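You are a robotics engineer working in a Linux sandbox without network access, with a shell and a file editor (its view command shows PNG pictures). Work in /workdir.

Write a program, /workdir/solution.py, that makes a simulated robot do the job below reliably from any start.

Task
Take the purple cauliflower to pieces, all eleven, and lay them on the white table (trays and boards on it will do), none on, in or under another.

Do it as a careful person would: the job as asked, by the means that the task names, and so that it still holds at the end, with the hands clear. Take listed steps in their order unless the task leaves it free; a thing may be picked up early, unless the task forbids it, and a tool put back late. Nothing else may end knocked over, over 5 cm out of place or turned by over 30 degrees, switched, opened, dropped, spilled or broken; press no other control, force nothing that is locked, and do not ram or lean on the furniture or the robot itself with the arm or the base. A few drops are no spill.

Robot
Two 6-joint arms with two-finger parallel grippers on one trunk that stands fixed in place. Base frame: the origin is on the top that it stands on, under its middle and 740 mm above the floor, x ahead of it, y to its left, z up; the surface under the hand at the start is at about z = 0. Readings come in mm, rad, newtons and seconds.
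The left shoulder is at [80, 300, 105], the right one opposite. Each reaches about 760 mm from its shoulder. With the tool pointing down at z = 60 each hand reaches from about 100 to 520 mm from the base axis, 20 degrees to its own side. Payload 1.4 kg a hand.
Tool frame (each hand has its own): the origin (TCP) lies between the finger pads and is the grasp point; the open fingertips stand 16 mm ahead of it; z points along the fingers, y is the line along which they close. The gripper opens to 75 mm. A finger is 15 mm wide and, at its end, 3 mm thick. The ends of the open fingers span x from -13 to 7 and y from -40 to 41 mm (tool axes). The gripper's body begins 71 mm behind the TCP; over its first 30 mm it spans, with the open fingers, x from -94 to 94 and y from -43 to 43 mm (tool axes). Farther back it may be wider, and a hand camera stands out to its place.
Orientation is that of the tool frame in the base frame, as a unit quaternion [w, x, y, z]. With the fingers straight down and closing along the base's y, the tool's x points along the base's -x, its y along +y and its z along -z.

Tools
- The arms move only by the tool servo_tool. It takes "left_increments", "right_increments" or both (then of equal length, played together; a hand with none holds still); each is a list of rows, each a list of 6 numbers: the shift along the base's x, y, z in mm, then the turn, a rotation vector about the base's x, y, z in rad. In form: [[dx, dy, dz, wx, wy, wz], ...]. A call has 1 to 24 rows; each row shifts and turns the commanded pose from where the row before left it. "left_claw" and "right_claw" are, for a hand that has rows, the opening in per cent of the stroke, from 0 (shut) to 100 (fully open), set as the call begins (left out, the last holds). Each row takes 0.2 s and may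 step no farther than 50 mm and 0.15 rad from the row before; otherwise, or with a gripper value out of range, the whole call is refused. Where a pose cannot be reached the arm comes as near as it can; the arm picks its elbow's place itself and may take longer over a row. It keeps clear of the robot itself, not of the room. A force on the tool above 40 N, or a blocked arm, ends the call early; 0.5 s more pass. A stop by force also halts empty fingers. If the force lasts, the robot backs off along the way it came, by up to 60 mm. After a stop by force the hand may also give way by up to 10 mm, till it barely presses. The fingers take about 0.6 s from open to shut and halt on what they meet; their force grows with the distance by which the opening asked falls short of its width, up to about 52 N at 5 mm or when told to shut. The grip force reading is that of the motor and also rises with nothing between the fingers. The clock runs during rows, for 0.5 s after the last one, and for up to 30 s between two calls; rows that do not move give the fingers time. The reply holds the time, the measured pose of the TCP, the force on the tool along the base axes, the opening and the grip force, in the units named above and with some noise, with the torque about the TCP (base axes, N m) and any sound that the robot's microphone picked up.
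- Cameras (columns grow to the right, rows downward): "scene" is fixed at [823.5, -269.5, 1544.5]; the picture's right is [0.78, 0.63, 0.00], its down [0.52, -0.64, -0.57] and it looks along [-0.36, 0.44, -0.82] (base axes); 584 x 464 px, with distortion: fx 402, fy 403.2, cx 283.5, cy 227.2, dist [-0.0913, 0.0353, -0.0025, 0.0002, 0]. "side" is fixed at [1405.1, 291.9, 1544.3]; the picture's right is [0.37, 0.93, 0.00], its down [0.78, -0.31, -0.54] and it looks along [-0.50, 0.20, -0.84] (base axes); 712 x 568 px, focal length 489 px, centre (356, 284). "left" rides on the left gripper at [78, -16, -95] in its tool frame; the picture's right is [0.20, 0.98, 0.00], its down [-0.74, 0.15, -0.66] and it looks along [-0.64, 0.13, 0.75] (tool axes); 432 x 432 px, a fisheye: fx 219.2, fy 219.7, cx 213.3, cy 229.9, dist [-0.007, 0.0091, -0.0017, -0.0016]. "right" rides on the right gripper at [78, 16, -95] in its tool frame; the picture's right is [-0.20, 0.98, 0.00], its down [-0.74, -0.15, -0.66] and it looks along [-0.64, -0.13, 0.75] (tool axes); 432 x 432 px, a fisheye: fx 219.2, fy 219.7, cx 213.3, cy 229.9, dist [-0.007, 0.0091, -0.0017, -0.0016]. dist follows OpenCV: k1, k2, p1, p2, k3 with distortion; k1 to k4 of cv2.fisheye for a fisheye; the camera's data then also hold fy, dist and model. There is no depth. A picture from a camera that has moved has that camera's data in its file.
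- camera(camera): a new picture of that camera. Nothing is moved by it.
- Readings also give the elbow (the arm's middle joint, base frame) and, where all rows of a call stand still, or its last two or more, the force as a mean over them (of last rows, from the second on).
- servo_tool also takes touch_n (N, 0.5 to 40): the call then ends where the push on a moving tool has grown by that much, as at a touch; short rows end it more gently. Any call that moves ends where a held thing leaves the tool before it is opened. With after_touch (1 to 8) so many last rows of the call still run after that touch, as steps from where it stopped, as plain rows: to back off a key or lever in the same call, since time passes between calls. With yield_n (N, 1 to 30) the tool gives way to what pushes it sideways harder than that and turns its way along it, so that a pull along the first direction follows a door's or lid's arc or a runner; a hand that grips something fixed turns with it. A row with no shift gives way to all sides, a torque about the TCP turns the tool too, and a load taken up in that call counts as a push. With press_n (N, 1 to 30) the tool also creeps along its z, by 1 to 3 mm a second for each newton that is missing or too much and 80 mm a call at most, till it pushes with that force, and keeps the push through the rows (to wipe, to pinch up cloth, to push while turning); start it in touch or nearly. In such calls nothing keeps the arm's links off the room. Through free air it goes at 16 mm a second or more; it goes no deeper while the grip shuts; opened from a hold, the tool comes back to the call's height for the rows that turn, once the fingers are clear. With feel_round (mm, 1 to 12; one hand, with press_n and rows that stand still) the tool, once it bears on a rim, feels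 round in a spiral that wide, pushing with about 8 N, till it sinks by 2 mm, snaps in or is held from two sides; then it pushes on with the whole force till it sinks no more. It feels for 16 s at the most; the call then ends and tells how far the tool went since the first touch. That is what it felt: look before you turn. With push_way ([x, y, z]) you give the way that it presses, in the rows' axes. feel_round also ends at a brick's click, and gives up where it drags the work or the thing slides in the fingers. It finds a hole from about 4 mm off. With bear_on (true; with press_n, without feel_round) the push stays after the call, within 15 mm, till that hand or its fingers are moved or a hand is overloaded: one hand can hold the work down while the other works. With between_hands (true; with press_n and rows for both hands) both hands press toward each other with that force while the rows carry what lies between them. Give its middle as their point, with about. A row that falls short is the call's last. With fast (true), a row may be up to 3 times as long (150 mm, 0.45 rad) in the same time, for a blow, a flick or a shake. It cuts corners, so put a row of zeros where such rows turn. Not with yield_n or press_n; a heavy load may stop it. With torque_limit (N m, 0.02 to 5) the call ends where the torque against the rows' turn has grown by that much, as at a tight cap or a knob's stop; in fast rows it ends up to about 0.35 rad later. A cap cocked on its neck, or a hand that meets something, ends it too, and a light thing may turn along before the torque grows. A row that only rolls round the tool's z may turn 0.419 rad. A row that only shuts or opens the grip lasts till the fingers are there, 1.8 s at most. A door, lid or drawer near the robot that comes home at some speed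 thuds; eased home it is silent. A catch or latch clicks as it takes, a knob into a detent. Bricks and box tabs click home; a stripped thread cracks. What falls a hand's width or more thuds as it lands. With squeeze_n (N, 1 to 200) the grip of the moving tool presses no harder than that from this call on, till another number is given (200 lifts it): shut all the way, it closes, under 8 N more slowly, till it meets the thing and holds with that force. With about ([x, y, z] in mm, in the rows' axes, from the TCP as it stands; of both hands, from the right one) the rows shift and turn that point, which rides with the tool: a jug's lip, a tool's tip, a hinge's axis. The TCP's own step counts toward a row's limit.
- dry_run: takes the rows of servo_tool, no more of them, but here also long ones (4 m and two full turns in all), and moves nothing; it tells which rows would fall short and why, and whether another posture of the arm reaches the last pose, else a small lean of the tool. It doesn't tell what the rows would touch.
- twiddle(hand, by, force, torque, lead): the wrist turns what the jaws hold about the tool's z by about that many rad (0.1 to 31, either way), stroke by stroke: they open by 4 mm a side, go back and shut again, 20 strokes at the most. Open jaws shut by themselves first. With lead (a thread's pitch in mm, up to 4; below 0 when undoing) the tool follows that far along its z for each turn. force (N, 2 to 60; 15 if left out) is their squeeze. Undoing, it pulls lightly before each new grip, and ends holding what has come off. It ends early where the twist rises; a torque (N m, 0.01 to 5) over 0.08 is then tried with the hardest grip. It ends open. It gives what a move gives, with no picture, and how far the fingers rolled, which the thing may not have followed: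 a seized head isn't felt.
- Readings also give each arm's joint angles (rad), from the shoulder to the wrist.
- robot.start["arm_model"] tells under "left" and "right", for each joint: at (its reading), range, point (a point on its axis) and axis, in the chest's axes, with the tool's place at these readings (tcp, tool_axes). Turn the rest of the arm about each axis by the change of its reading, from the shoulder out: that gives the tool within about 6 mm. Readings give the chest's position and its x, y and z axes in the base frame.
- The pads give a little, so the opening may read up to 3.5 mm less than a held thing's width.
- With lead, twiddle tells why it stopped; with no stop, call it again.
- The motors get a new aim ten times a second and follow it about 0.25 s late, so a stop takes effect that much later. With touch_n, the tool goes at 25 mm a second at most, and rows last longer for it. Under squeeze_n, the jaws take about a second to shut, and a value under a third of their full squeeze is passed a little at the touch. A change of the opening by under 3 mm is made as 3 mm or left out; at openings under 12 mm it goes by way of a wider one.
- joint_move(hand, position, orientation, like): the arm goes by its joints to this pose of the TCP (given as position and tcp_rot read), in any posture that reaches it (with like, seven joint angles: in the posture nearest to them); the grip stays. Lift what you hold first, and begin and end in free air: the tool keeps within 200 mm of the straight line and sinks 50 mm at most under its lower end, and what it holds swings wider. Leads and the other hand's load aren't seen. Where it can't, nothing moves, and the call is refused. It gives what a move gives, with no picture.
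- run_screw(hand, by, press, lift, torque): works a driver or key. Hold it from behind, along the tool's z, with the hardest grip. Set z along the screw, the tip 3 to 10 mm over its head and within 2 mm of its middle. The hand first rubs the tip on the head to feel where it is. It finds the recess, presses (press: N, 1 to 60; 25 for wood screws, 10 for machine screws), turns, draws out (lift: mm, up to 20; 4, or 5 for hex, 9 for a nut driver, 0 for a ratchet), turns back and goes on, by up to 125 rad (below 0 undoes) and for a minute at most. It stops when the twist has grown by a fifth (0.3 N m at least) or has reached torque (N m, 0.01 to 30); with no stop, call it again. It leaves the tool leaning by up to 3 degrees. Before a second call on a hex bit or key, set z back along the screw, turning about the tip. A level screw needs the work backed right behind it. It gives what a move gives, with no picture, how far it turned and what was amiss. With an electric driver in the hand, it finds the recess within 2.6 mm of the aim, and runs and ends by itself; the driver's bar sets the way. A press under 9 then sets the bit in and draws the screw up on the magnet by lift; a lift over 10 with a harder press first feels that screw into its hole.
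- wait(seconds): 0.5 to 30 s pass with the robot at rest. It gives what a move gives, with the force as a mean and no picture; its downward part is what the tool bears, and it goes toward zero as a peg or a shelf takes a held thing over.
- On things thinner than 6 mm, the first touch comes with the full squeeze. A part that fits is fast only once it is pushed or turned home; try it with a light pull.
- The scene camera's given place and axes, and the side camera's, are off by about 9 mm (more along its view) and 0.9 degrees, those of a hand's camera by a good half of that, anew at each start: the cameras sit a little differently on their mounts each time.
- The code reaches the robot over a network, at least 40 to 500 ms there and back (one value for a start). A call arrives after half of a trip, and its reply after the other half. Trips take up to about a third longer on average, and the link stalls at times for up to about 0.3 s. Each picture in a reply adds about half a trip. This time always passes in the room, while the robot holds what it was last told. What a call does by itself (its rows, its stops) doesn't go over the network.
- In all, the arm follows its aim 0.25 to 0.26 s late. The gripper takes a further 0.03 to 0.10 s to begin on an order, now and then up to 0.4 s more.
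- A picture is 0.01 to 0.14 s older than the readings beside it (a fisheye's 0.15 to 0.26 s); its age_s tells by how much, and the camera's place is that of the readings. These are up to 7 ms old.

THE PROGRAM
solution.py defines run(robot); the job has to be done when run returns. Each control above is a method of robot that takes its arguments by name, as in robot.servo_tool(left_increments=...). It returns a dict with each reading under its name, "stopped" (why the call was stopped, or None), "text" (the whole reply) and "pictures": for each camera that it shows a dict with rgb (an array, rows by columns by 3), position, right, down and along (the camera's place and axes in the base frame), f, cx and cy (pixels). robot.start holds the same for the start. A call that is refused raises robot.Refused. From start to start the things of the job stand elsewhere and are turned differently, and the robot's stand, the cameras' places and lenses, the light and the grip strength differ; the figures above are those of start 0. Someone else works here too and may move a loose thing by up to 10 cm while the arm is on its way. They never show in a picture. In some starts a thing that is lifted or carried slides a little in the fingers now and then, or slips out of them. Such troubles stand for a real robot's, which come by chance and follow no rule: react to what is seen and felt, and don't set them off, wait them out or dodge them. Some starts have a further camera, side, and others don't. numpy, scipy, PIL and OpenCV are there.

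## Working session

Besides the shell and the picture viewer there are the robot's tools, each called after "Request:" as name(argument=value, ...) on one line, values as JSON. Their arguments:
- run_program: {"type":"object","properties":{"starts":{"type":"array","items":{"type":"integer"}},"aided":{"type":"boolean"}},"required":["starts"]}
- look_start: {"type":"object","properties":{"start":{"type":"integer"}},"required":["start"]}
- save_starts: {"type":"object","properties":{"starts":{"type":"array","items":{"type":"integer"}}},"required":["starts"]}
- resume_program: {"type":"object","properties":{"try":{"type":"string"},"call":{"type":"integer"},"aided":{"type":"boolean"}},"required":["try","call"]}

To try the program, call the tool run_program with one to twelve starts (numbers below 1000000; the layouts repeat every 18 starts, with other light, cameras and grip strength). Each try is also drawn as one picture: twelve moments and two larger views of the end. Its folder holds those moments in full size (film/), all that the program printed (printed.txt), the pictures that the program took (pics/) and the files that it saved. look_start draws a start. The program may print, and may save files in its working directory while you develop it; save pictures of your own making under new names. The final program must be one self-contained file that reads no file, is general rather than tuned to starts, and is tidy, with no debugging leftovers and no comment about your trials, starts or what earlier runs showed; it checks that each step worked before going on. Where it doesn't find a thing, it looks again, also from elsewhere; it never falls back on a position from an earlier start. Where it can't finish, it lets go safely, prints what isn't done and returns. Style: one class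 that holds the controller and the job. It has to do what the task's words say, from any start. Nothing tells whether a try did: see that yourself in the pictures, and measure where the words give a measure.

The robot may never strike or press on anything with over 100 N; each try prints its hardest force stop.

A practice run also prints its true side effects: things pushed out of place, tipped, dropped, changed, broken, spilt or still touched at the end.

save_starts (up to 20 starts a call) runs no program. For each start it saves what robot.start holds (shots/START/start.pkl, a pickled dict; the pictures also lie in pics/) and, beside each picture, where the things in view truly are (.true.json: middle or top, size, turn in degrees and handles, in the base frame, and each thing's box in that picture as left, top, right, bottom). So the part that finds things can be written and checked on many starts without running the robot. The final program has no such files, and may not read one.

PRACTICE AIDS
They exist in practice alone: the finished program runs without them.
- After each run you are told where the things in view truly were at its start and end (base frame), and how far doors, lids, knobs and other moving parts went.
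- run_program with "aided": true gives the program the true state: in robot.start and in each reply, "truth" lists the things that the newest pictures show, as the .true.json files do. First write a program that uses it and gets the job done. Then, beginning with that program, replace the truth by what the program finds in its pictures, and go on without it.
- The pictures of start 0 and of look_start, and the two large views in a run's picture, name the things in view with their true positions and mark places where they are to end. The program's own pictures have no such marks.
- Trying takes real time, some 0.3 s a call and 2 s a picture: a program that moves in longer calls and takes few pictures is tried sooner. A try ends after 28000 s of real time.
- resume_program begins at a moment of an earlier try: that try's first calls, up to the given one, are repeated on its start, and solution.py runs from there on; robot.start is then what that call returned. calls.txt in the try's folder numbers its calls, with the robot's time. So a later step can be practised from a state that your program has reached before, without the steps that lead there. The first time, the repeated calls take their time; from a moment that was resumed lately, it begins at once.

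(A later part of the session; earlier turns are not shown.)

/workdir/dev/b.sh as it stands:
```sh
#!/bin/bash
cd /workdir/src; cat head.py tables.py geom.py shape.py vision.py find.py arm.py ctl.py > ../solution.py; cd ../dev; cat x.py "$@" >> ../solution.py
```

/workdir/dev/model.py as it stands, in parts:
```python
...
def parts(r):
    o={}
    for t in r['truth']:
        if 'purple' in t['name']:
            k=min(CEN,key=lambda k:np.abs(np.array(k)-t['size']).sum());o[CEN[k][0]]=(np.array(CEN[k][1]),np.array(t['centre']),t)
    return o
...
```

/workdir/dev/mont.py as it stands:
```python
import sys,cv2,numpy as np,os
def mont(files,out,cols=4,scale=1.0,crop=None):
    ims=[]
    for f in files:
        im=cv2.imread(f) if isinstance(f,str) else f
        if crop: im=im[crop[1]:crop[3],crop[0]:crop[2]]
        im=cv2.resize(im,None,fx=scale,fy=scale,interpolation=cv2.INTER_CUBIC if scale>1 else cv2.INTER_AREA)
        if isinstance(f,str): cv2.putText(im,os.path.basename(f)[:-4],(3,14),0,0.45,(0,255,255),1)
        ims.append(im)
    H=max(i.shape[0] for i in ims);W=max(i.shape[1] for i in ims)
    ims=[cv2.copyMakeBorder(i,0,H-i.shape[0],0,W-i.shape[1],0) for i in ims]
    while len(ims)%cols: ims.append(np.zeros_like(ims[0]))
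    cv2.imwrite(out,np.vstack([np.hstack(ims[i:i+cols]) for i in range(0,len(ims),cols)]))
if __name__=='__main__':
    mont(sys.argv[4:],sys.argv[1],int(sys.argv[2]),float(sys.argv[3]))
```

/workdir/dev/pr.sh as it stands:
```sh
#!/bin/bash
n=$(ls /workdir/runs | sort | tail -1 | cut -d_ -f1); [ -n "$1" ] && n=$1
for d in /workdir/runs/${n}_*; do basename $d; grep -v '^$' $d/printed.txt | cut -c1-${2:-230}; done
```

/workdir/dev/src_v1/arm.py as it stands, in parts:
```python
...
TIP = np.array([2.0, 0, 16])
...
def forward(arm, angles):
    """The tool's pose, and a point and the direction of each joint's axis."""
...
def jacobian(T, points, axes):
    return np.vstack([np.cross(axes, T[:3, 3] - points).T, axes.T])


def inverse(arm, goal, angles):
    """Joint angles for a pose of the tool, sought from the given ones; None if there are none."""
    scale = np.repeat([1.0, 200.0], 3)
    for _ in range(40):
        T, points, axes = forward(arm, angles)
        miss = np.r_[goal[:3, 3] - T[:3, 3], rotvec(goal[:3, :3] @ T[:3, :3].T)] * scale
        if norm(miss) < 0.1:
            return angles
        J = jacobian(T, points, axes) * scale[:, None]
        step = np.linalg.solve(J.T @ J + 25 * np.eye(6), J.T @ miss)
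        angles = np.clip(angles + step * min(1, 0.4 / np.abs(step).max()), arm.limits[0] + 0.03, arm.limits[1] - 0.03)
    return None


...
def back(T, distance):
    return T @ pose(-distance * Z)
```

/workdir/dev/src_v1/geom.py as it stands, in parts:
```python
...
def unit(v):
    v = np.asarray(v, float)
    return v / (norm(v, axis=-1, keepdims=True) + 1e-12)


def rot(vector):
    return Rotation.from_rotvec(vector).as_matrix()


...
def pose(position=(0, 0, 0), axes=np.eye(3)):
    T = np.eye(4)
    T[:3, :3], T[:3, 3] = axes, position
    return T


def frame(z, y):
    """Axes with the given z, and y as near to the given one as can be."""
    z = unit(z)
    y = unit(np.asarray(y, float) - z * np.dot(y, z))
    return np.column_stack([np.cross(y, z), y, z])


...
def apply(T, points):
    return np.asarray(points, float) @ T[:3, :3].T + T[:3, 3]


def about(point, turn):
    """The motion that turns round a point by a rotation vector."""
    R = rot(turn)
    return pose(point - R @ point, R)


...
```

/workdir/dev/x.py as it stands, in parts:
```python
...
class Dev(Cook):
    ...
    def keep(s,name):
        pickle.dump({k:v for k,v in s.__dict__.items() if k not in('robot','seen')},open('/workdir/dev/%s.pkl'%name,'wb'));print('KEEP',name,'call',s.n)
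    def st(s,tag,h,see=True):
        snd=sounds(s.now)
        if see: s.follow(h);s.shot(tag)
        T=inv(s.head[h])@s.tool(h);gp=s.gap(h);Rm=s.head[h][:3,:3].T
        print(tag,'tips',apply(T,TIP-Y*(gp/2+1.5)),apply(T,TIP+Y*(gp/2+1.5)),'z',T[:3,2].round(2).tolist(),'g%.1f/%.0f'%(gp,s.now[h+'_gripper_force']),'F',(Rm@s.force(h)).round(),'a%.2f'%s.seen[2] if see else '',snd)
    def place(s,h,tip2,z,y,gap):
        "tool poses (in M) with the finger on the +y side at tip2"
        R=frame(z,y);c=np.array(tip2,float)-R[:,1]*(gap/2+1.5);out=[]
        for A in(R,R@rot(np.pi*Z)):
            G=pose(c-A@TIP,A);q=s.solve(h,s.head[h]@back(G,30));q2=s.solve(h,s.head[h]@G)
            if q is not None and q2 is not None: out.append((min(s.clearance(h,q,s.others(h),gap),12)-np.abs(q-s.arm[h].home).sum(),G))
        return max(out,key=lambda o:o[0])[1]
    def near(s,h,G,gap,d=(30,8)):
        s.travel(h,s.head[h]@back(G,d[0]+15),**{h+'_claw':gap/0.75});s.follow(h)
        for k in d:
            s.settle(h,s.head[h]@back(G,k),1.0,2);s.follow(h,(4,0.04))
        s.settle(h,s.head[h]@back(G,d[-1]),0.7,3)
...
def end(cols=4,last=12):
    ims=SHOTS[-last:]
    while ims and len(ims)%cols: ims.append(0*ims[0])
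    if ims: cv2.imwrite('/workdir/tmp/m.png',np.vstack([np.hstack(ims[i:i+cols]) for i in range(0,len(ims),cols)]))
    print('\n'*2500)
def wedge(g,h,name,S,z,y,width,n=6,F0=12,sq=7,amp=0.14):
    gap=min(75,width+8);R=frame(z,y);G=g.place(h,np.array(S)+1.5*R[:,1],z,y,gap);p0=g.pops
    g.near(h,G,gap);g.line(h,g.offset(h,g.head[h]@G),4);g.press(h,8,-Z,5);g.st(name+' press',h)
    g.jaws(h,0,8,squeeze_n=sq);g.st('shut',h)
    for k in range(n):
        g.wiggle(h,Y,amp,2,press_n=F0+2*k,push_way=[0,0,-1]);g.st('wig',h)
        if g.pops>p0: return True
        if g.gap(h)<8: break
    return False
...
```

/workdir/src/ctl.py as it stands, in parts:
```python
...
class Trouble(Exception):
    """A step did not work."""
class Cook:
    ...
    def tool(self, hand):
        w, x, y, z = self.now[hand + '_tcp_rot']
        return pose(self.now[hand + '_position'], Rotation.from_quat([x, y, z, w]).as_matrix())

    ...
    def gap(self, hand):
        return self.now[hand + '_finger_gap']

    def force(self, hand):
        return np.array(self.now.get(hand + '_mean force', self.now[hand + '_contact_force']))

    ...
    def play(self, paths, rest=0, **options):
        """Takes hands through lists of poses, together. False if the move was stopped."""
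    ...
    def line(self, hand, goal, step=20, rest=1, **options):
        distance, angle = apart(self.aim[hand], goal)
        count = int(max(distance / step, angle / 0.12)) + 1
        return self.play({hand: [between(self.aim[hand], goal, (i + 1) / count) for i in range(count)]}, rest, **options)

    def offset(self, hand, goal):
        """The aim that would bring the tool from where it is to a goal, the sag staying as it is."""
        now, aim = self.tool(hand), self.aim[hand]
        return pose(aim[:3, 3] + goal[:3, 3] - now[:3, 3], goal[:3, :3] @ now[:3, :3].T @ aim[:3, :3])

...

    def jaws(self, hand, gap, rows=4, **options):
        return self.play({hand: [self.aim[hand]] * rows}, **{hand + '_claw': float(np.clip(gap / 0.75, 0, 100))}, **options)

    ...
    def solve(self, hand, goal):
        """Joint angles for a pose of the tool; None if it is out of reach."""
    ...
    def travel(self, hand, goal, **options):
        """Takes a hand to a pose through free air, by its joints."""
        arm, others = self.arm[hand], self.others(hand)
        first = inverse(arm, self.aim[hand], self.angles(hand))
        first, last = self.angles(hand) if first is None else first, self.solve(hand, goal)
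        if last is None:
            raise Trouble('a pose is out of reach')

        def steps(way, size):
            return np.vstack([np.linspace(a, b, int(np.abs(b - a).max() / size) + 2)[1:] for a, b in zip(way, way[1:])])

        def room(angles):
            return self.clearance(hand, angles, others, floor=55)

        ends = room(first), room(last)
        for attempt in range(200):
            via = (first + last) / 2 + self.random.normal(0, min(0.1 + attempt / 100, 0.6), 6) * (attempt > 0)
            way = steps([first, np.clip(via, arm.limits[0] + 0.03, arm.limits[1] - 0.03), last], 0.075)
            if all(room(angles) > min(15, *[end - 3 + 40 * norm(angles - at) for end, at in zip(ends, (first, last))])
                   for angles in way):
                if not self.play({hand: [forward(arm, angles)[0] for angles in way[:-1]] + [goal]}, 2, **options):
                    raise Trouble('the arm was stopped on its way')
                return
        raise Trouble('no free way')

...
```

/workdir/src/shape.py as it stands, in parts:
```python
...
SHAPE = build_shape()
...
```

```bash
cd /workdir; dev/pr.sh
```

```text
061_start0
D press tips [ 26.6 -42.9  69.2] [21.3  6.7 81.6] z [-0.14, 0.23, -0.96] g48.3/0 F [2. 2. 4.] a0.71 
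shut tips [ 25.2 -39.3  70. ] [21.9 -3.1 78.9] z [-0.14, 0.22, -0.96] g34.5/8 F [1. 0. 4.] a0.61 
wig tips [ 25.8 -37.2  66.5] [23.4 -0.9 78. ] z [-0.13, 0.29, -0.95] g35.2/6 F [-0. -3.  7.] a0.68 
wig tips [ 24.7 -36.6  63.8] [24.3 -0.6 76.6] z [-0.11, 0.33, -0.94] g35.2/6 F [-1. -5. 12.] a0.68 
wig tips [ 24.8 -35.6  62.1] [23.4  0.1 75.5] z [-0.13, 0.34, -0.93] g35.2/5 F [-0. -6. 15.] a0.69 
wig tips [ 25.2 -34.3  60.7] [23.4  1.  74.8] z [-0.13, 0.36, -0.92] g35.0/5 F [-0. -6. 17.] a0.67 
wig tips [ 25.1 -34.   59.9] [23.4  1.1 74.4] z [-0.14, 0.37, -0.92] g35.0/4 F [-0. -7. 19.] a0.70 
wig tips [ 25.7 -27.9  52.4] [23.8  5.5 68.2] z [-0.13, 0.42, -0.9] g34.0/3 F [-1. -5. 19.] a0.71 heard: pop
out tips [ 24.9 -28.8  52.7] [23.   3.1 67.4] z [-0.14, 0.41, -0.9] g32.2/10 F [-2. -3. 12.] a0.61 
STOP stopped in row 18 (left hand): the force on the tool passed its limit at 40 N (the reading
Traceback (most recent call last):
  File "solution.py", line 881, in run
    away(g,h,'D',(400,280));g.keep('c0_noD')
    ~~~~^^^^^^^^^^^^^^^^^^^
  File "solution.py", line 876, in away
    g.travel(h,back(G,60));g.line(h,G);print('lay gap',g.gap(h));g.jaws(h,75,4);g.line(h,back(G,60))
    ~~~~~~~~^^^^^^^^^^^^^^
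  File "solution.py", line 736, in travel
    raise Trouble('the arm was stopped on its way')
<run_path>.Trouble: the arm was stopped on its way
```

```bash
cd /workdir; python3 - <<'E'
s=open('/workdir/src/arm.py').read()
s=s.replace("TIP = ","STIFFNESS = np.array([80e3, 80e3, 80e3, 10e3, 10e3, 10e3])  # N mm for each rad that a joint is off its aim\nTIP = ")
open('/workdir/src/arm.py','w').write(s)
s=open('/workdir/src/ctl.py').read()
s=s.replace("    def jaws(self","""    def sag(self, hand):
        \"\"\"How far each joint is from its aim.\"\"\"
        aim, now = (inverse(self.arm[hand], T, self.angles(hand), 0) for T in (self.aim[hand], self.tool(hand)))
        return np.zeros(6) if aim is None or now is None else aim - now

    def loaded(self, hand, goal, force, point, sag):
        \"\"\"The aim at which the tool, held back at a goal, pushes with a force at one of its points.\"\"\"
        angles = inverse(self.arm[hand], goal, self.angles(hand), -0.3)
        if angles is None:
            raise Trouble('a pose is out of reach')
        T, points, axes = forward(self.arm[hand], angles)
        return forward(self.arm[hand], angles + sag + np.cross(axes, apply(T, point) - points) @ force / STIFFNESS)[0]

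    def jaws(self""")
open('/workdir/src/ctl.py','w').write(s)
s=open('/workdir/src/arm.py').read()
s=s.replace("def inverse(arm, goal, angles):","def inverse(arm, goal, angles, margin=0.03):").replace("arm.limits[0] + 0.03, arm.limits[1] - 0.03)","arm.limits[0] + margin, arm.limits[1] - margin)")
open('/workdir/src/arm.py','w').write(s)
s=open('/workdir/dev/x.py').read()
s=s[:s.index('def wedge(')]+'''def tau(g,h):
    T,p,a=forward(g.arm[h],g.angles(h));return -jacobian(T,p,a).T@np.r_[g.force(h),1000*np.array(g.now[h+'_moment'])]/1000
class W:
    def __init__(w,g,h,name,S,z,y,width,lead=1.5):
        w.g,w.h,w.name=g,h,name;gap=min(75,width+8);R=frame(z,y);w.G=G=g.place(h,np.array(S)+lead*R[:,1],z,y,gap);w.p0=g.pops;w.side=np.sign(G[:3,1]@R[:,1])
        g.near(h,G,gap);w.sag=g.sag(h);w.R=(g.head[h]@G)[:3,:3];w.up=g.head[h][:3,2]
        g.line(h,g.offset(h,g.head[h]@G),4);w.push(5,T=g.head[h]@G);g.st(name+' press',h)
    def tip(w): return TIP+w.side*Y*(w.g.gap(w.h)/2+1.5)
    def push(w,F,amp=0,n=2,way=None,T=None,axis=Y,**o):
        g,h=w.g,w.h;T=g.tool(h) if T is None else T;t=w.tip();p=apply(T,t);T=pose(p-w.R@t,w.R);f=-w.up*F if way is None else g.head[h][:3,:3]@unit(way)*F
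        ks=[0]+[1,0,-1,0]*n if amp else [0]
        return g.play({h:[g.loaded(h,about(p,w.R@axis*amp*k)@T,f,t,w.sag) for k in ks]},2,**o)
    def run(w,Fs=(10,13,16,19,22,25),sq=7,amp=0.14,way=None):
        g,h=w.g,w.h
        g.jaws(h,0,8,squeeze_n=sq);g.st('shut',h)
        for F in Fs:
            w.push(F,amp,way=way);g.st('wig%d'%F,h)
            if g.pops>w.p0: return True
            if g.gap(h)<8: break
        return False
    def away(w,slot):
        g,h,name=w.g,w.h,w.name
        w.R=g.tool(h)[:3,:3];w.push(0);g.jaws(h,0,4,squeeze_n=12);H=g.head[h];u=H[:3,:3]@SHAPE.axis[name]
        g.parts=g.parts.replace(name,'');A=pose(u*12+4*Z)@g.aim[h];g.play({h:[pose(-u*6)@A,A,pose(unit(u+Z)*30)@A]},2);g.st('out',h)
        T=g.tool(h);z=unit(unit((np.array([*slot,0])-g.arm[h].points[0])*[1,1,0])*0.3-Z)
        for a in(0,1,-1,2,-2):
            G=pose([*slot,48],frame(z,rot(a*.7*Z)@T[:3,1]))
            if g.solve(h,back(G,60)) is not None: break
        g.travel(h,back(G,60));g.line(h,G);print('lay gap',g.gap(h));g.jaws(h,75,4);g.line(h,back(G,60))
'''
open('/workdir/dev/x.py','w').write(s)
E
cat > dev/f3.py <<'E'
def run(robot):
    g=Dev(robot,'c0D');h='left'
    g.line(h,back(g.aim[h],20))
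    w=W(g,h,'D',[26,-41.5,70],[-0.15,0.2,-0.96],[0.12,-1,0],41);s0,t0=g.sag(h),tau(g,h)
    ok=w.run();print('sag',(g.sag(h)-s0).round(3).tolist(),'tau',(tau(g,h)-t0).round(2).tolist())
    if ok:
        w.away((400,280));g.keep('c0_noD')
        w=W(g,h,'B',[57,-46,44],[-0.02,0.45,-0.89],[0.03,-0.89,-0.45],50);s0,t0=g.sag(h),tau(g,h)
        ok=w.run();print('sag',(g.sag(h)-s0).round(3).tolist(),'tau',(tau(g,h)-t0).round(2).tolist())
        if ok: w.away((300,280));g.keep('c0_noDB')
    end(4,8)
E
dev/b.sh f3.py
```

```text
(no output)
```

Request:
resume_program(try="060_start0", call=45)

```text
start 0: the program ran to its end; ended at 102 s after 29 calls; force stops 0; side effects: floret p4 is still touched; floret p5 is still touched; picture: runs/062_start0/film.png
truly, at the start (base frame, mm): white table top [468.0, -45.0, 0.0], turned 0.0 degrees; purple cauliflower middle [436.0, 103.0, 31.0], turned 4.0 degrees; purple floret middle [498.0, 108.0, 30.0], turned 4.0 degrees; purple floret middle [487.0, 105.0, 55.0], turned 4.0 degrees; purple floret middle [488.0, 82.0, 33.0], turned 4.0 degrees; purple floret middle [461.0, 104.0, 71.0], turned 4.0 degrees; purple floret middle [467.0, 81.0, 56.0], turned 4.0 degrees; purple floret middle [464.0, 65.0, 32.0], turned 4.0 degrees; purple floret middle [435.0, 95.0, 67.0], turned 4.0 degrees; purple floret middle [438.0, 69.0, 38.0], turned 4.0 degrees; purple floret middle [417.0, 98.0, 55.0], turned 4.0 degrees; purple floret middle [419.0, 80.0, 35.0], turned 4.0 degrees; yellow parts board middle [458.0, 87.0, 6.0], turned -176.0 degrees
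truly, at the end (base frame, mm): white table top [468.0, -45.0, 0.0], turned 0.0 degrees; purple cauliflower middle [451.0, 111.0, 31.0], turned -104.0 degrees; purple floret middle [437.0, 51.0, 30.0], turned -104.0 degrees; purple floret middle [438.0, 62.0, 55.0], turned -104.0 degrees; purple floret middle [416.0, 68.0, 33.0], turned -104.0 degrees; purple floret middle [445.0, 87.0, 70.0], turned -104.0 degrees; purple floret middle [421.0, 89.0, 56.0], turned -104.0 degrees; purple floret middle [407.0, 97.0, 32.0], turned -104.0 degrees; purple floret middle [445.0, 115.0, 67.0], turned -104.0 degrees; purple floret middle [418.0, 120.0, 38.0], turned -104.0 degrees; purple floret middle [453.0, 131.0, 55.0], turned -104.0 degrees; purple floret middle [434.0, 135.0, 35.0], turned -104.0 degrees; yellow parts board middle [458.0, 87.0, 6.0], turned -176.0 degrees
```

```bash
cd /workdir; dev/pr.sh
```

```text
062_start0
D press tips [ 25.4 -41.8  69.6] [21.   7.9 80.7] z [-0.15, 0.2, -0.97] g48.1/0 F [1. 2. 3.] a0.73 
shut tips [ 25.7 -38.5  70.2] [22.2 -2.7 77.8] z [-0.14, 0.19, -0.97] g33.8/11 F [1. 1. 4.] a0.70 
wig10 tips [ 26.1 -38.3  68.2] [23.6 -1.8 76.6] z [-0.1, 0.22, -0.97] g34.5/9 F [-1. -2.  5.] a0.70 
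wig13 tips [ 26.9 -37.8  65.8] [24.4 -1.5 74.2] z [-0.1, 0.22, -0.97] g34.3/7 F [-2. -2.  8.] a0.73 
wig16 tips [ 27.3 -37.2  64.4] [24.9 -1.2 72.7] z [-0.1, 0.21, -0.97] g34.0/7 F [-1. -2. 12.] a0.72 
wig19 tips [ 27.5 -36.8  63.7] [25.2 -1.1 72.1] z [-0.1, 0.22, -0.97] g33.8/6 F [-2. -2. 16.] a0.70 
wig22 tips [ 27.6 -36.7  63.2] [24.8 -1.  71.7] z [-0.11, 0.22, -0.97] g33.8/5 F [-2. -2. 18.] a0.72 
wig25 tips [ 27.5 -36.3  62.6] [24.7 -0.6 71.1] z [-0.1, 0.22, -0.97] g33.8/5 F [-2. -2. 22.] a0.70 
sag [0.013, 0.129, 0.023, 0.017, -0.097, 0.041] tau [0.64, 7.59, 3.76, -0.88, -1.27, 0.05]
```

```bash
cd /workdir; cat >> dev/x.py <<'E'
    def keep(w,name): w.g.w={k:v for k,v in w.__dict__.items() if k!='g'};w.g.keep(name)
    def tilt(w,a):
        "positive: the fingertips swing toward finger 1's side"
        w.R=w.R@rot(a*w.side*X)
def again(robot,name):
    g=Dev(robot,name);w=W.__new__(W);w.__dict__.update(g.w);w.g=g;return g,w
E
cat > dev/f3.py <<'E'
def run(robot):
    g=Dev(robot,'c0D');h='left'
    g.line(h,back(g.aim[h],20))
    w=W(g,h,'D',[26,-41.5,70],[-0.15,0.2,-0.96],[0.12,-1,0],41)
    w.run((12,16));w.keep('c0_Din')
    for k in range(5):
        w.tilt(0.1);w.push(16,0.14);g.st('tilt',h)
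        if g.pops: break
    end(4,4)
E
dev/b.sh f3.py
```

```text
(no output)
```

Request:
resume_program(try="060_start0", call=45)

```text
start 0: the program ran to its end; ended at 92 s after 23 calls; force stops 0; side effects: floret p4 is still touched; floret p5 is still touched; floret p2 is still touched; picture: runs/063_start0/film.png
truly, at the start (base frame, mm): white table top [468.0, -45.0, 0.0], turned 0.0 degrees; purple cauliflower middle [436.0, 103.0, 31.0], turned 4.0 degrees; purple floret middle [498.0, 108.0, 30.0], turned 4.0 degrees; purple floret middle [487.0, 105.0, 55.0], turned 4.0 degrees; purple floret middle [488.0, 82.0, 33.0], turned 4.0 degrees; purple floret middle [461.0, 104.0, 71.0], turned 4.0 degrees; purple floret middle [467.0, 81.0, 56.0], turned 4.0 degrees; purple floret middle [464.0, 65.0, 32.0], turned 4.0 degrees; purple floret middle [435.0, 95.0, 67.0], turned 4.0 degrees; purple floret middle [438.0, 69.0, 38.0], turned 4.0 degrees; purple floret middle [417.0, 98.0, 55.0], turned 4.0 degrees; purple floret middle [419.0, 80.0, 35.0], turned 4.0 degrees; yellow parts board middle [458.0, 87.0, 6.0], turned -176.0 degrees
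truly, at the end (base frame, mm): white table top [468.0, -45.0, 0.0], turned 0.0 degrees; purple cauliflower middle [447.0, 112.0, 32.0], turned -103.0 degrees; purple floret middle [433.0, 51.0, 29.0], turned -103.0 degrees; purple floret middle [434.0, 62.0, 55.0], turned -102.0 degrees; purple floret middle [412.0, 68.0, 34.0], turned -103.0 degrees; purple floret middle [440.0, 87.0, 71.0], turned -103.0 degrees; purple floret middle [416.0, 89.0, 56.0], turned -103.0 degrees; purple floret middle [403.0, 97.0, 32.0], turned -103.0 degrees; purple floret middle [440.0, 115.0, 67.0], turned -102.0 degrees; purple floret middle [414.0, 120.0, 38.0], turned -103.0 degrees; purple floret middle [448.0, 131.0, 55.0], turned -103.0 degrees; purple floret middle [429.0, 135.0, 35.0], turned -103.0 degrees; yellow parts board middle [458.0, 87.0, 6.0], turned -176.0 degrees
```

```bash
cd /workdir; dev/pr.sh
```

```text
063_start0
D press tips [ 29.5 -44.6  70.3] [24.3  5.4 80.8] z [-0.13, 0.19, -0.97] g48.3/0 F [1. 1. 2.] a0.75 
shut tips [ 29.3 -37.1  70.7] [25.5 -3.  78.2] z [-0.13, 0.2, -0.97] g32.2/6 F [0. 0. 2.] a0.66 
wig12 tips [ 30.4 -37.   68.8] [26.8 -2.9 76.6] z [-0.1, 0.21, -0.97] g32.2/7 F [-1. -2.  7.] a0.69 
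wig16 tips [ 35.2 -33.8  59.2] [31.1 -0.4 66.9] z [-0.1, 0.21, -0.97] g31.5/4 F [-2. -1.  9.] a0.70 
KEEP c0_Din call 66
tilt tips [ 34.8 -33.5  58.5] [32.5 -0.7 69.5] z [-0.12, 0.31, -0.94] g31.7/5 F [-2. -2. 12.] a0.71 heard: pop
```

```bash
cd /workdir; python3 - <<'E'
s=open('/workdir/dev/x.py').read()
s=s.replace("def run(w,Fs=(10,13,16,19,22,25),sq=7,amp=0.14,way=None):","def run(w,Fs=(12,16,18,20,22,24),sq=7,amp=0.14,way=None,tilts=(0,0,.1,.1,.1,.1)):").replace("""        for F in Fs:
            w.push""","""        for F,t in zip(Fs,tilts):
            w.tilt(t);w.push""")
open('/workdir/dev/x.py','w').write(s)
E
cat > dev/f3.py <<'E'
def run(robot):
    g,w=again(robot,'c0_Din');h='left'
    for k in range(5):
        w.tilt(0.1);w.push(16,0.14)
        if g.pops: break
    g.st('pop',h);w.away((400,280));g.keep('c0_noD')
    w=W(g,h,'B',[57,-46,44],[-0.02,0.45,-0.89],[0.03,-0.89,-0.45],50)
    if w.run(): w.away((300,280));g.keep('c0_noDB')
    end(4,8)
E
dev/b.sh f3.py
```

```text
(no output)
```

Request:
resume_program(try="063_start0", call=66)

```text
start 0: the program ran to its end; ended at 133 s after 28 calls; force stops 0; side effects: none; picture: runs/064_start0/film.png
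truly, at the start (base frame, mm): white table top [468.0, -45.0, 0.0], turned 0.0 degrees; purple cauliflower middle [436.0, 103.0, 31.0], turned 4.0 degrees; purple floret middle [498.0, 108.0, 30.0], turned 4.0 degrees; purple floret middle [487.0, 105.0, 55.0], turned 4.0 degrees; purple floret middle [488.0, 82.0, 33.0], turned 4.0 degrees; purple floret middle [461.0, 104.0, 71.0], turned 4.0 degrees; purple floret middle [467.0, 81.0, 56.0], turned 4.0 degrees; purple floret middle [464.0, 65.0, 32.0], turned 4.0 degrees; purple floret middle [435.0, 95.0, 67.0], turned 4.0 degrees; purple floret middle [438.0, 69.0, 38.0], turned 4.0 degrees; purple floret middle [417.0, 98.0, 55.0], turned 4.0 degrees; purple floret middle [419.0, 80.0, 35.0], turned 4.0 degrees; yellow parts board middle [458.0, 87.0, 6.0], turned -176.0 degrees
truly, at the end (base frame, mm): white table top [468.0, -45.0, 0.0], turned 0.0 degrees; purple cauliflower middle [386.0, 312.0, 19.0], turned -113.0 degrees; purple floret middle [362.0, 255.0, 18.0], turned -113.0 degrees; purple floret middle [365.0, 266.0, 43.0], turned -113.0 degrees; purple floret middle [344.0, 275.0, 22.0], turned -113.0 degrees; purple floret middle [376.0, 289.0, 58.0], turned -111.0 degrees; purple floret middle [353.0, 295.0, 44.0], turned -113.0 degrees; purple floret middle [380.0, 317.0, 55.0], turned -113.0 degrees; purple floret middle [391.0, 331.0, 43.0], turned -113.0 degrees; purple floret middle [373.0, 338.0, 23.0], turned -113.0 degrees; yellow parts board middle [458.0, 87.0, 6.0], turned -176.0 degrees
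```

```bash
cd /workdir; dev/pr.sh
```

```text
064_start0
pop tips [ 34.9 -32.7  58.5] [31.5 -0.1 69.3] z [-0.13, 0.3, -0.94] g31.5/5 F [-2. -1. 13.] a0.70 heard: pop
out tips [ 34.1 -41.   67.9] [ 31.  -10.6  83.8] z [-0.15, 0.45, -0.88] g31.5/9 F [-1. -0. -3.] a0.49 
lay gap 31.5
KEEP c0_noD call 76
B press tips [ 58.1 -51.1  27.8] [56.8  3.5 52.1] z [-0.01, 0.41, -0.91] g56.8/0 F [ 0. -0.  1.] a0.00 
shut tips [ 56.2 -27.6  36.6] [ 56.1 -24.8  37.7] z [-0.01, 0.39, -0.92] g0.0/11 F [ 0. -0.  0.] a0.00 
wig12 tips [ 51.7 -63.2 -19.5] [ 51.6 -60.3 -18.8] z [-0.01, 0.24, -0.97] g0.0/12 F [-1. -2. -1.] a0.00 
```

```bash
cd /workdir; ls runs/064*/film runs/064*/pics; python3 - <<'E'
import cv2
im=cv2.imread('/workdir/tmp/m.png');cv2.imwrite('/workdir/tmp/m.png',im[:378,:378*3])
E
```

```text
runs/064_start0/film:
00_65s.png
01_70s.png
02_76s.png
03_82s.png
04_89s.png
05_95s.png
06_95s.png
07_106s.png
08_113s.png
09_120s.png
10_129s.png
11_133s.png

runs/064_start0/pics:
087_left.json
087_left.png
089_left.json
089_left.png
094_left.json
094_left.png
102_left.json
102_left.png
105_left.json
105_left.png
108_left.json
108_left.png
115_left.json
115_left.png
118_left.json
118_left.png
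120_left.json
120_left.png
```

View /workdir/tmp/m.png

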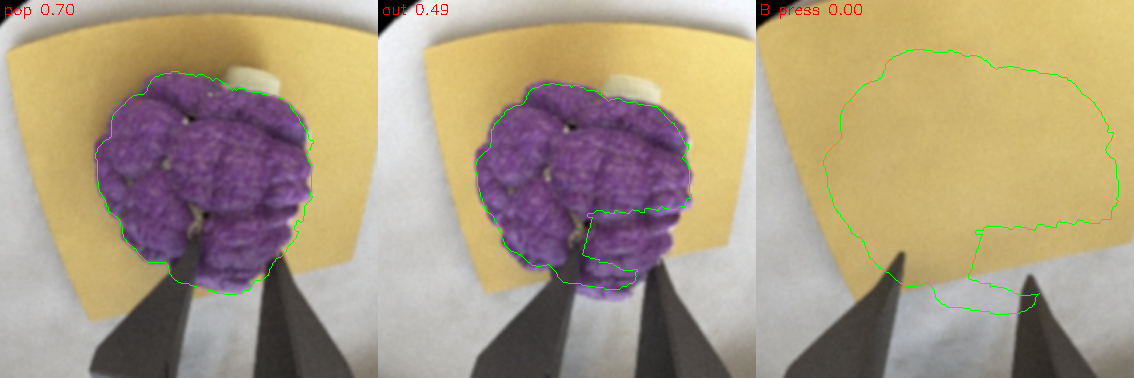

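```bash
cd /workdir; cat >> dev/x.py <<'E'
NOM=dict(zip('KABCDEFGHIJ',[[436,103,31],[498,108,30],[487,105,55],[488,82,33],[461,104,71],[467,81,56],[464,65,32],[435,95,67],[438,69,38],[417,98,55],[419,80,35]]))
def tr(g):
    t=[x for x in g.now.get('truth',[]) if 'purple' in x['name']]
    print('   ',' '.join('%d,%d,%d/%d'%(*x['centre'],x['yaw']) for x in t))
E
cat > dev/f3.py <<'E'
def run(robot):
    g,w=again(robot,'c0_Din');h='left'
    for k in range(5):
        w.tilt(0.1);w.push(16,0.14)
        if g.pops: break
    g.st('pop',h);tr(g);w.keep('c0_Dpop')
    w.push(0);g.jaws(h,0,4,squeeze_n=16);g.st('sq',h);tr(g)
    u=g.head[h][:3,:3]@SHAPE.axis['D']
    for k in range(4):
        A=g.aim[h];p=apply(A,TIP)
        g.play({h:[pose(u*(i+1)*0.6)@about(p,A[:3,:3]@(Y*.12*np.sin(i*np.pi/2)+X*.08*(np.cos(i*np.pi/2))))@A for i in range(8)]+[pose(u*5)@A]},2);g.st('up',h);tr(g)
    end(4,4)
E
dev/b.sh f3.py
```

```text
(no output)
```

Request:
resume_program(try="063_start0", call=66, aided=true)

```text
start 0: the program ran to its end; ended at 109 s after 13 calls; force stops 0; side effects: floret p4 is still touched; floret p5 is still touched; floret p2 is still touched; picture: runs/065_start0/film.png
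truly, at the start (base frame, mm): white table top [468.0, -45.0, 0.0], turned 0.0 degrees; purple cauliflower middle [436.0, 103.0, 31.0], turned 4.0 degrees; purple floret middle [498.0, 108.0, 30.0], turned 4.0 degrees; purple floret middle [487.0, 105.0, 55.0], turned 4.0 degrees; purple floret middle [488.0, 82.0, 33.0], turned 4.0 degrees; purple floret middle [461.0, 104.0, 71.0], turned 4.0 degrees; purple floret middle [467.0, 81.0, 56.0], turned 4.0 degrees; purple floret middle [464.0, 65.0, 32.0], turned 4.0 degrees; purple floret middle [435.0, 95.0, 67.0], turned 4.0 degrees; purple floret middle [438.0, 69.0, 38.0], turned 4.0 degrees; purple floret middle [417.0, 98.0, 55.0], turned 4.0 degrees; purple floret middle [419.0, 80.0, 35.0], turned 4.0 degrees; yellow parts board middle [458.0, 87.0, 6.0], turned -176.0 degrees
truly, at the end (base frame, mm): white table top [468.0, -45.0, 0.0], turned 0.0 degrees; purple cauliflower middle [433.0, 100.0, 48.0], turned -101.0 degrees; purple floret middle [421.0, 39.0, 51.0], turned -101.0 degrees; purple floret middle [421.0, 52.0, 75.0], turned -101.0 degrees; purple floret middle [399.0, 56.0, 52.0], turned -101.0 degrees; purple floret middle [427.0, 78.0, 89.0], turned -101.0 degrees; purple floret middle [404.0, 79.0, 74.0], turned -101.0 degrees; purple floret middle [390.0, 84.0, 50.0], turned -101.0 degrees; purple floret middle [426.0, 106.0, 84.0], turned -101.0 degrees; purple floret middle [400.0, 108.0, 54.0], turned -101.0 degrees; purple floret middle [434.0, 122.0, 70.0], turned -101.0 degrees; purple floret middle [416.0, 124.0, 50.0], turned -101.0 degrees; yellow parts board middle [458.0, 87.0, 6.0], turned -176.0 degrees
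```

```bash
cd /workdir; dev/pr.sh; grep -l "pop" runs/0[0-5]*/printed.txt | tr '\n' ' '; grep -h -i "click\|crack\|snap" runs/*/printed.txt | head -5 | cut -c1-200
```

```text
065_start0
pop tips [ 34.9 -32.7  58.4] [31.4  0.  69.5] z [-0.13, 0.31, -0.94] g31.7/5 F [-2. -2. 12.] a0.69 heard: pop
    447,111,32/-103 433,51,29/-103 434,62,55/-103 412,68,34/-103 440,87,71/-103 416,89,56/-103 403,96,32/-103 440,115,67/-103 414,120,38/-103 448,131,55/-103 429,135,35/-103
KEEP c0_Dpop call 68
sq tips [ 34.7 -32.5  59. ] [31.3 -0.7 69.7] z [-0.13, 0.3, -0.94] g30.8/14 F [-1. -1. -1.] a0.71 
    446,111,32/-102 433,51,30/-102 433,62,55/-102 411,68,34/-104 440,86,71/-103 416,88,56/-102 402,96,32/-102 439,115,68/-102 413,120,38/-102 447,131,55/-102 429,135,35/-102
up tips [ 32.7 -33.7  60.9] [30.2 -1.7 71.1] z [-0.12, 0.29, -0.95] g30.6/12 F [-2. -2. -3.] a0.74 
    438,108,33/-102 425,47,33/-102 425,59,58/-102 403,64,35/-102 432,85,73/-102 408,86,58/-102 394,92,34/-102 431,113,69/-102 405,116,39/-102 439,128,56/-102 420,132,35/-102
up tips [ 30.8 -34.3  63.6] [29.1 -2.5 74.1] z [-0.11, 0.31, -0.95] g30.6/12 F [-2. -2. -3.] a0.67 
    435,106,36/-102 423,45,37/-102 423,58,62/-102 401,62,39/-102 429,83,76/-102 405,84,61/-102 391,90,37/-102 428,111,71/-102 402,114,42/-102 436,127,58/-102 417,129,38/-102
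up tips [ 30.6 -36.2  66. ] [29.4 -5.1 77.2] z [-0.11, 0.33, -0.94] g30.1/14 F [-2. -2. -4.] a0.61 
    434,104,41/-101 422,43,43/-101 423,56,67/-101 400,60,45/-101 429,82,82/-101 405,82,67/-101 391,88,43/-101 427,109,77/-101 401,112,47/-101 435,125,63/-101 416,127,43/-101
up tips [ 30.2 -39.3  68.4] [30.3 -8.6 80.8] z [-0.1, 0.37, -0.92] g30.1/14 F [-1. -2. -3.] a0.57 
    433,100,48/-101 421,39,51/-101 421,52,75/-101 399,56,52/-101 427,78,89/-101 404,79,74/-101 390,84,50/-101 426,106,84/-101 400,108,54/-101 434,122,70/-101 415,124,50/-101
runs/012_start4/printed.txt runs/022_start2/printed.txt runs/023_start2/printed.txt runs/045_start2/printed.txt runs/046_start2/printed.txt runs/053_start2/printed.txt 
```

```bash
cd /workdir; cat > dev/f3.py <<'E'
def run(robot):
    g,w=again(robot,'c0_Dpop');h='left'
    w.tilt(-0.1);w.push(0);g.st('0',h);g.jaws(h,40,4);g.st('open',h);tr(g)
    u=-g.tool(h)[:3,2];A=g.aim[h];p=apply(A,TIP)
    g.play({h:[pose(u*(i+1)*1.5)@about(p,A[:3,:3]@(Y*.12*np.sin(i*np.pi/2)))@A for i in range(13)]+[pose(u*25)@A]},2);g.st('up',h);tr(g)
    w=W(g,h,'D',[26,-41.5,70],[-0.15,0.2,-0.96],[0.12,-1,0],41);g.jaws(h,0,8,squeeze_n=9);g.st('shut',h)
    u=g.head[h][:3,:3]@SHAPE.axis['D']
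    for k in range(2): g.line(h,pose(u*12)@g.aim[h],3);g.st('up',h);tr(g)
    end(4,4)
E
dev/b.sh f3.py
```

```text
(no output)
```

Request:
resume_program(try="065_start0", call=68, aided=true)

```text
start 0: the program ran to its end; ended at 121 s after 26 calls; force stops 0; side effects: floret p4 is still touched; picture: runs/066_start0/film.png
truly, at the start (base frame, mm): white table top [468.0, -45.0, 0.0], turned 0.0 degrees; purple cauliflower middle [436.0, 103.0, 31.0], turned 4.0 degrees; purple floret middle [498.0, 108.0, 30.0], turned 4.0 degrees; purple floret middle [487.0, 105.0, 55.0], turned 4.0 degrees; purple floret middle [488.0, 82.0, 33.0], turned 4.0 degrees; purple floret middle [461.0, 104.0, 71.0], turned 4.0 degrees; purple floret middle [467.0, 81.0, 56.0], turned 4.0 degrees; purple floret middle [464.0, 65.0, 32.0], turned 4.0 degrees; purple floret middle [435.0, 95.0, 67.0], turned 4.0 degrees; purple floret middle [438.0, 69.0, 38.0], turned 4.0 degrees; purple floret middle [417.0, 98.0, 55.0], turned 4.0 degrees; purple floret middle [419.0, 80.0, 35.0], turned 4.0 degrees; yellow parts board middle [458.0, 87.0, 6.0], turned -176.0 degrees
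truly, at the end (base frame, mm): white table top [468.0, -45.0, 0.0], turned 0.0 degrees; purple cauliflower middle [440.0, 111.0, 32.0], turned -104.0 degrees; purple floret middle [425.0, 51.0, 30.0], turned -104.0 degrees; purple floret middle [426.0, 62.0, 55.0], turned -104.0 degrees; purple floret middle [404.0, 68.0, 34.0], turned -103.0 degrees; purple floret middle [428.0, 88.0, 81.0], turned -105.0 degrees; purple floret middle [409.0, 90.0, 56.0], turned -104.0 degrees; purple floret middle [396.0, 98.0, 32.0], turned -104.0 degrees; purple floret middle [433.0, 115.0, 67.0], turned -104.0 degrees; purple floret middle [407.0, 121.0, 38.0], turned -104.0 degrees; purple floret middle [442.0, 131.0, 55.0], turned -104.0 degrees; purple floret middle [423.0, 136.0, 35.0], turned -104.0 degrees; yellow parts board middle [458.0, 87.0, 6.0], turned -176.0 degrees
```

```bash
cd /workdir; dev/pr.sh | grep -v '^    '
```

```text
066_start0
0 tips [ 34.  -30.6  59.5] [30.8  2.8 68.3] z [-0.13, 0.24, -0.96] g31.7/6 F [-2. -2. -2.] a0.68 
open tips [ 31.4 -33.8  61.7] [30.2  7.7 72.1] z [-0.12, 0.24, -0.96] g39.8/0 F [-1. -2. -1.] a0.69 heard: pop
up tips [ 37.6 -35.9  89.1] [34.7  5.5 99.4] z [-0.11, 0.23, -0.97] g39.8/0 F [-2. -2. -1.] a0.75 
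D press tips [ 27.2 -45.7  70.3] [22.6  4.7 81.4] z [-0.16, 0.2, -0.97] g48.8/0 F [2. 0. 7.] a0.70 
shut tips [ 26.  -39.6  69. ] [22.  -5.3 76.6] z [-0.15, 0.2, -0.97] g32.4/8 F [1. 0. 4.] a0.66 
up tips [ 26.1 -40.   69.7] [22.  -5.6 77. ] z [-0.15, 0.19, -0.97] g32.4/8 F [-2. -3. -1.] a0.65 
up tips [ 25.4 -42.8  79.4] [22.  -8.4 86.4] z [-0.15, 0.18, -0.97] g32.2/8 F [-2. -2. -1.] a0.68 
```

```bash
cd /workdir; cat > dev/f3.py <<'E'
def run(robot):
    g,w=again(robot,'c0_Dpop');h='left'
    w.tilt(-0.1);w.push(0);g.jaws(h,40,4);g.st('open',h);tr(g)
    w.away((380,290));g.keep('c0_noD')
    w=W(g,h,'B',[57,-46,44],[-0.02,0.45,-0.89],[0.03,-0.89,-0.45],50);tr(g)
    ok=w.run();tr(g);w.keep('c0_B')
    w.push(0);g.jaws(h,g.gap(h)+8,4);g.st('open',h);tr(g)
    w.away((290,290));tr(g);g.keep('c0_noDB')
    end(4,12)
E
dev/b.sh f3.py
```

```text
(no output)
```

Request:
resume_program(try="065_start0", call=68, aided=true)

```text
start 0: the program ran to its end; ended at 161 s after 44 calls; force stops 0; side effects: floret p2 is still touched; floret p3 is still touched; picture: runs/067_start0/film.png
truly, at the start (base frame, mm): white table top [468.0, -45.0, 0.0], turned 0.0 degrees; purple cauliflower middle [436.0, 103.0, 31.0], turned 4.0 degrees; purple floret middle [498.0, 108.0, 30.0], turned 4.0 degrees; purple floret middle [487.0, 105.0, 55.0], turned 4.0 degrees; purple floret middle [488.0, 82.0, 33.0], turned 4.0 degrees; purple floret middle [461.0, 104.0, 71.0], turned 4.0 degrees; purple floret middle [467.0, 81.0, 56.0], turned 4.0 degrees; purple floret middle [464.0, 65.0, 32.0], turned 4.0 degrees; purple floret middle [435.0, 95.0, 67.0], turned 4.0 degrees; purple floret middle [438.0, 69.0, 38.0], turned 4.0 degrees; purple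 floret middle [417.0, 98.0, 55.0], turned 4.0 degrees; purple floret middle [419.0, 80.0, 35.0], turned 4.0 degrees; yellow parts board middle [458.0, 87.0, 6.0], turned -176.0 degrees
truly, at the end (base frame, mm): white table top [468.0, -45.0, 0.0], turned 0.0 degrees; purple cauliflower middle [243.0, 335.0, 35.0], turned -87.0 degrees; purple floret middle [245.0, 277.0, 58.0], turned -87.0 degrees; purple floret middle [254.0, 297.0, 75.0], turned -87.0 degrees; purple floret middle [221.0, 294.0, 65.0], turned -94.0 degrees; purple floret middle [387.0, 297.0, 27.0], turned -97.0 degrees; purple floret middle [232.0, 321.0, 76.0], turned -87.0 degrees; purple floret middle [208.0, 319.0, 60.0], turned -91.0 degrees; purple floret middle [251.0, 351.0, 67.0], turned -87.0 degrees; purple floret middle [215.0, 344.0, 54.0], turned -90.0 degrees; purple floret middle [249.0, 362.0, 48.0], turned -87.0 degrees; purple floret middle [223.0, 357.0, 39.0], turned -87.0 degrees; yellow parts board middle [458.0, 87.0, 6.0], turned -176.0 degrees
```

```bash
cd /workdir; dev/pr.sh
```

```text
067_start0
open tips [ 31.3 -33.9  62.8] [30.7  7.7 73.1] z [-0.12, 0.24, -0.96] g39.8/0 F [-1. -3. -1.] a0.68 heard: pop
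    438,110,31/-99 427,49,30/-99 428,60,55/-99 405,65,34/-100 435,86,74/-98 409,86,56/-99 394,93,32/-99 431,114,67/-99 404,117,38/-99 438,130,55/-99 419,133,35/-99
out tips [ 36.2 -34.2 110.7] [ 36.8  -1.5 119. ] z [-0.11, 0.25, -0.96] g30.8/9 F [-1. -1. -1.] a0.65 
lay gap 30.8
KEEP c0_noD call 79
B press tips [ 57.3 -49.4  41.9] [55.8  4.2 68.5] z [-0.02, 0.44, -0.9] g56.8/0 F [ 0. -1.  4.] a0.70 
    438,122,32/-85 443,60,30/-85 440,71,55/-85 417,70,33/-85 387,297,27/-97 416,91,56/-85 400,94,32/-85 430,123,67/-85 403,120,38/-85 432,141,55/-85 414,139,35/-85
shut tips [ 58.4 -40.6  44.4] [57.1 -1.5 63.9] z [-0.03, 0.45, -0.89] g40.7/4 F [ 0. -0.  5.] a0.67 
wig12 tips [ 58.8 -33.4  32.9] [58.   4.7 51.2] z [-0.04, 0.43, -0.9] g39.3/6 F [-1. -0.  9.] a0.69 
wig16 tips [ 58.4 -29.8  27. ] [59.1  7.5 45.5] z [-0.02, 0.44, -0.9] g38.6/5 F [-0. -1. 16.] a0.69 
wig18 tips [ 58.5 -28.3  24.1] [58.2  8.8 47.2] z [-0.02, 0.53, -0.85] g40.7/5 F [-1. -3. 21.] a0.70 heard: pop, pop
    417,137,33/-84 424,75,28/-84 421,85,54/-84 396,86,32/-89 387,297,27/-97 395,105,55/-84 380,110,32/-88 409,137,68/-84 383,135,39/-87 411,155,57/-84 393,154,36/-84
KEEP c0_B call 101
open tips [ 58.9 -29.4  25.5] [59.1 13.5 54.6] z [-0.02, 0.56, -0.83] g48.8/0 F [-0. -1.  4.] a0.63 
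    418,137,32/-83 425,76,29/-83 423,87,55/-83 396,87,33/-90 387,297,27/-97 398,106,57/-83 380,111,34/-88 411,138,68/-83 384,136,40/-86 413,156,56/-83 394,154,36/-83
out tips [ 71.  -36.4  56.4] [71.9 -1.5 78.6] z [-0.04, 0.54, -0.84] g38.4/10 F [-2. -1. -2.] a0.28 
lay gap 38.0
    244,335,35/-87 246,277,58/-87 254,297,75/-87 221,294,65/-94 387,297,27/-97 232,321,76/-87 208,319,60/-91 251,351,67/-87 215,344,54/-89 249,362,48/-87 224,357,39/-87
KEEP c0_noDB call 112
```

```bash
cd /workdir; for r in 012_start4 022_start2 023_start2 045_start2 046_start2; do echo $r; grep -B1 -A1 "pop" runs/$r/printed.txt | grep -v '^$' | cut -c1-210 | head -12; done; cp runs/067*/film/11* tmp/e.png; python3 - <<'E'
import sys,glob;sys.path.insert(0,'/workdir/dev')
from mont import mont
f=sorted(glob.glob('/workdir/runs/067*/pics/*left.png'));print([x[-12:-9] for x in f])
mont([f[i] for i in(1,3,6,8,10,11,12)],'/workdir/tmp/m.png',4,1.4,(80,20,350,320))
E
```

```text
012_start4
   core [  2. -25.  24.] 90.0 7 10 odd: []
twist 9 41 | l p[ 70. -23.  60.] F[3. 3. 3.] M[-0.49, 0.1, -0.3] g32.3/20 | r p[-50.3 -18.1  21.9] F[-6. -1.  5.] M[0.0, -0.04, -0.01] g19.4/46 heard: pop
twist 10 44 | l p[ 69.4 -22.8  61.2] F[4. 3. 4.] M[-0.72, 0.09, -0.42] g32.0/23 | r p[-50.7 -18.6  21.7] F[-7. -1.  8.] M[-0.0, -0.11, 0.06] g19.0/45 
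022_start2
   core [  3. -23.  24.] 118.0 6 10 odd: []
twist 9 34 | l p[ 69.1 -18.9  60.6] F[0. 1. 1.] M[-0.06, -0.08, -0.02] g31.6/27 | r p[-48.6 -14.5  18.7] F[-2.  0.  2.] M[-0.18, -0.07, -0.04] g21.2/41 heard: pop
   core [  2. -23.  22.] 119.0 4 10 odd: [([52, -26, 48], 122.0, 12)]
KEEP /workdir/dev/s2_pop.pkl after call 16
023_start2
open 29 | l p[ 57.8 -22.2  49.4] F[-0.  0. -1.] M[-0.0, -0.09, 0.02] g25.0/0 | r p[-50.5 -10.3  16.4] F[ 1. -0.  0.] M[-0.14, 0.07, -0.12] g21.2/41 
open 33 | l p[ 55.5 -22.6  51.8] F[ 1.  0. -0.] M[-0.03, -0.01, 0.03] g33.0/0 | r p[-50.3 -10.3  16.5] F[ 0.  0. -0.] M[-0.05, -0.02, -0.03] g21.2/40 heard: pop
   core [  1. -20.  18.] 119.0 1 10 odd: [([113, -243, 14], 179.0, 47), ([36, 76, 14], 102.0, 112)]
045_start2
cmd 38.2 gap 34.0 ex 4.2 0.0 [ 55.8 -14.1  44.7] r 65.6 push 10 []
cmd 38.7 gap 38.8 ex -0.1 0.2 [ 50.  -13.1  46.5] r 62.8 push 8 ['heard: pop']
   core [ -2. -19.  18.] 121.0 0 10 odd: [([113, -243, 14], 179.0, 47), ([19, -13, 64], 119.0, 17)]
046_start2
STOP stopped in row 1 (left hand): the force on the tool passed its limit a
cmd 23.0 gap 16.4 ex 6.6 0.1 [ 26.  -13.9  31.5] r 38.0 push 37 ['heard: pop', 'stops so far: 1, the hardest at 45 N', 'stopped in row 1 (left hand): the force on the tool passed its limit at 45 N (the readings
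   core [-16. -19.  18.] 116.0 0 10 odd: [([113, -243, 14], 179.0, 47), ([10, -45, 44], 112.0, 2)]
['090', '094', '099', '107', '110', '113', '120', '123', '125', '128', '130', '134', '138']
```

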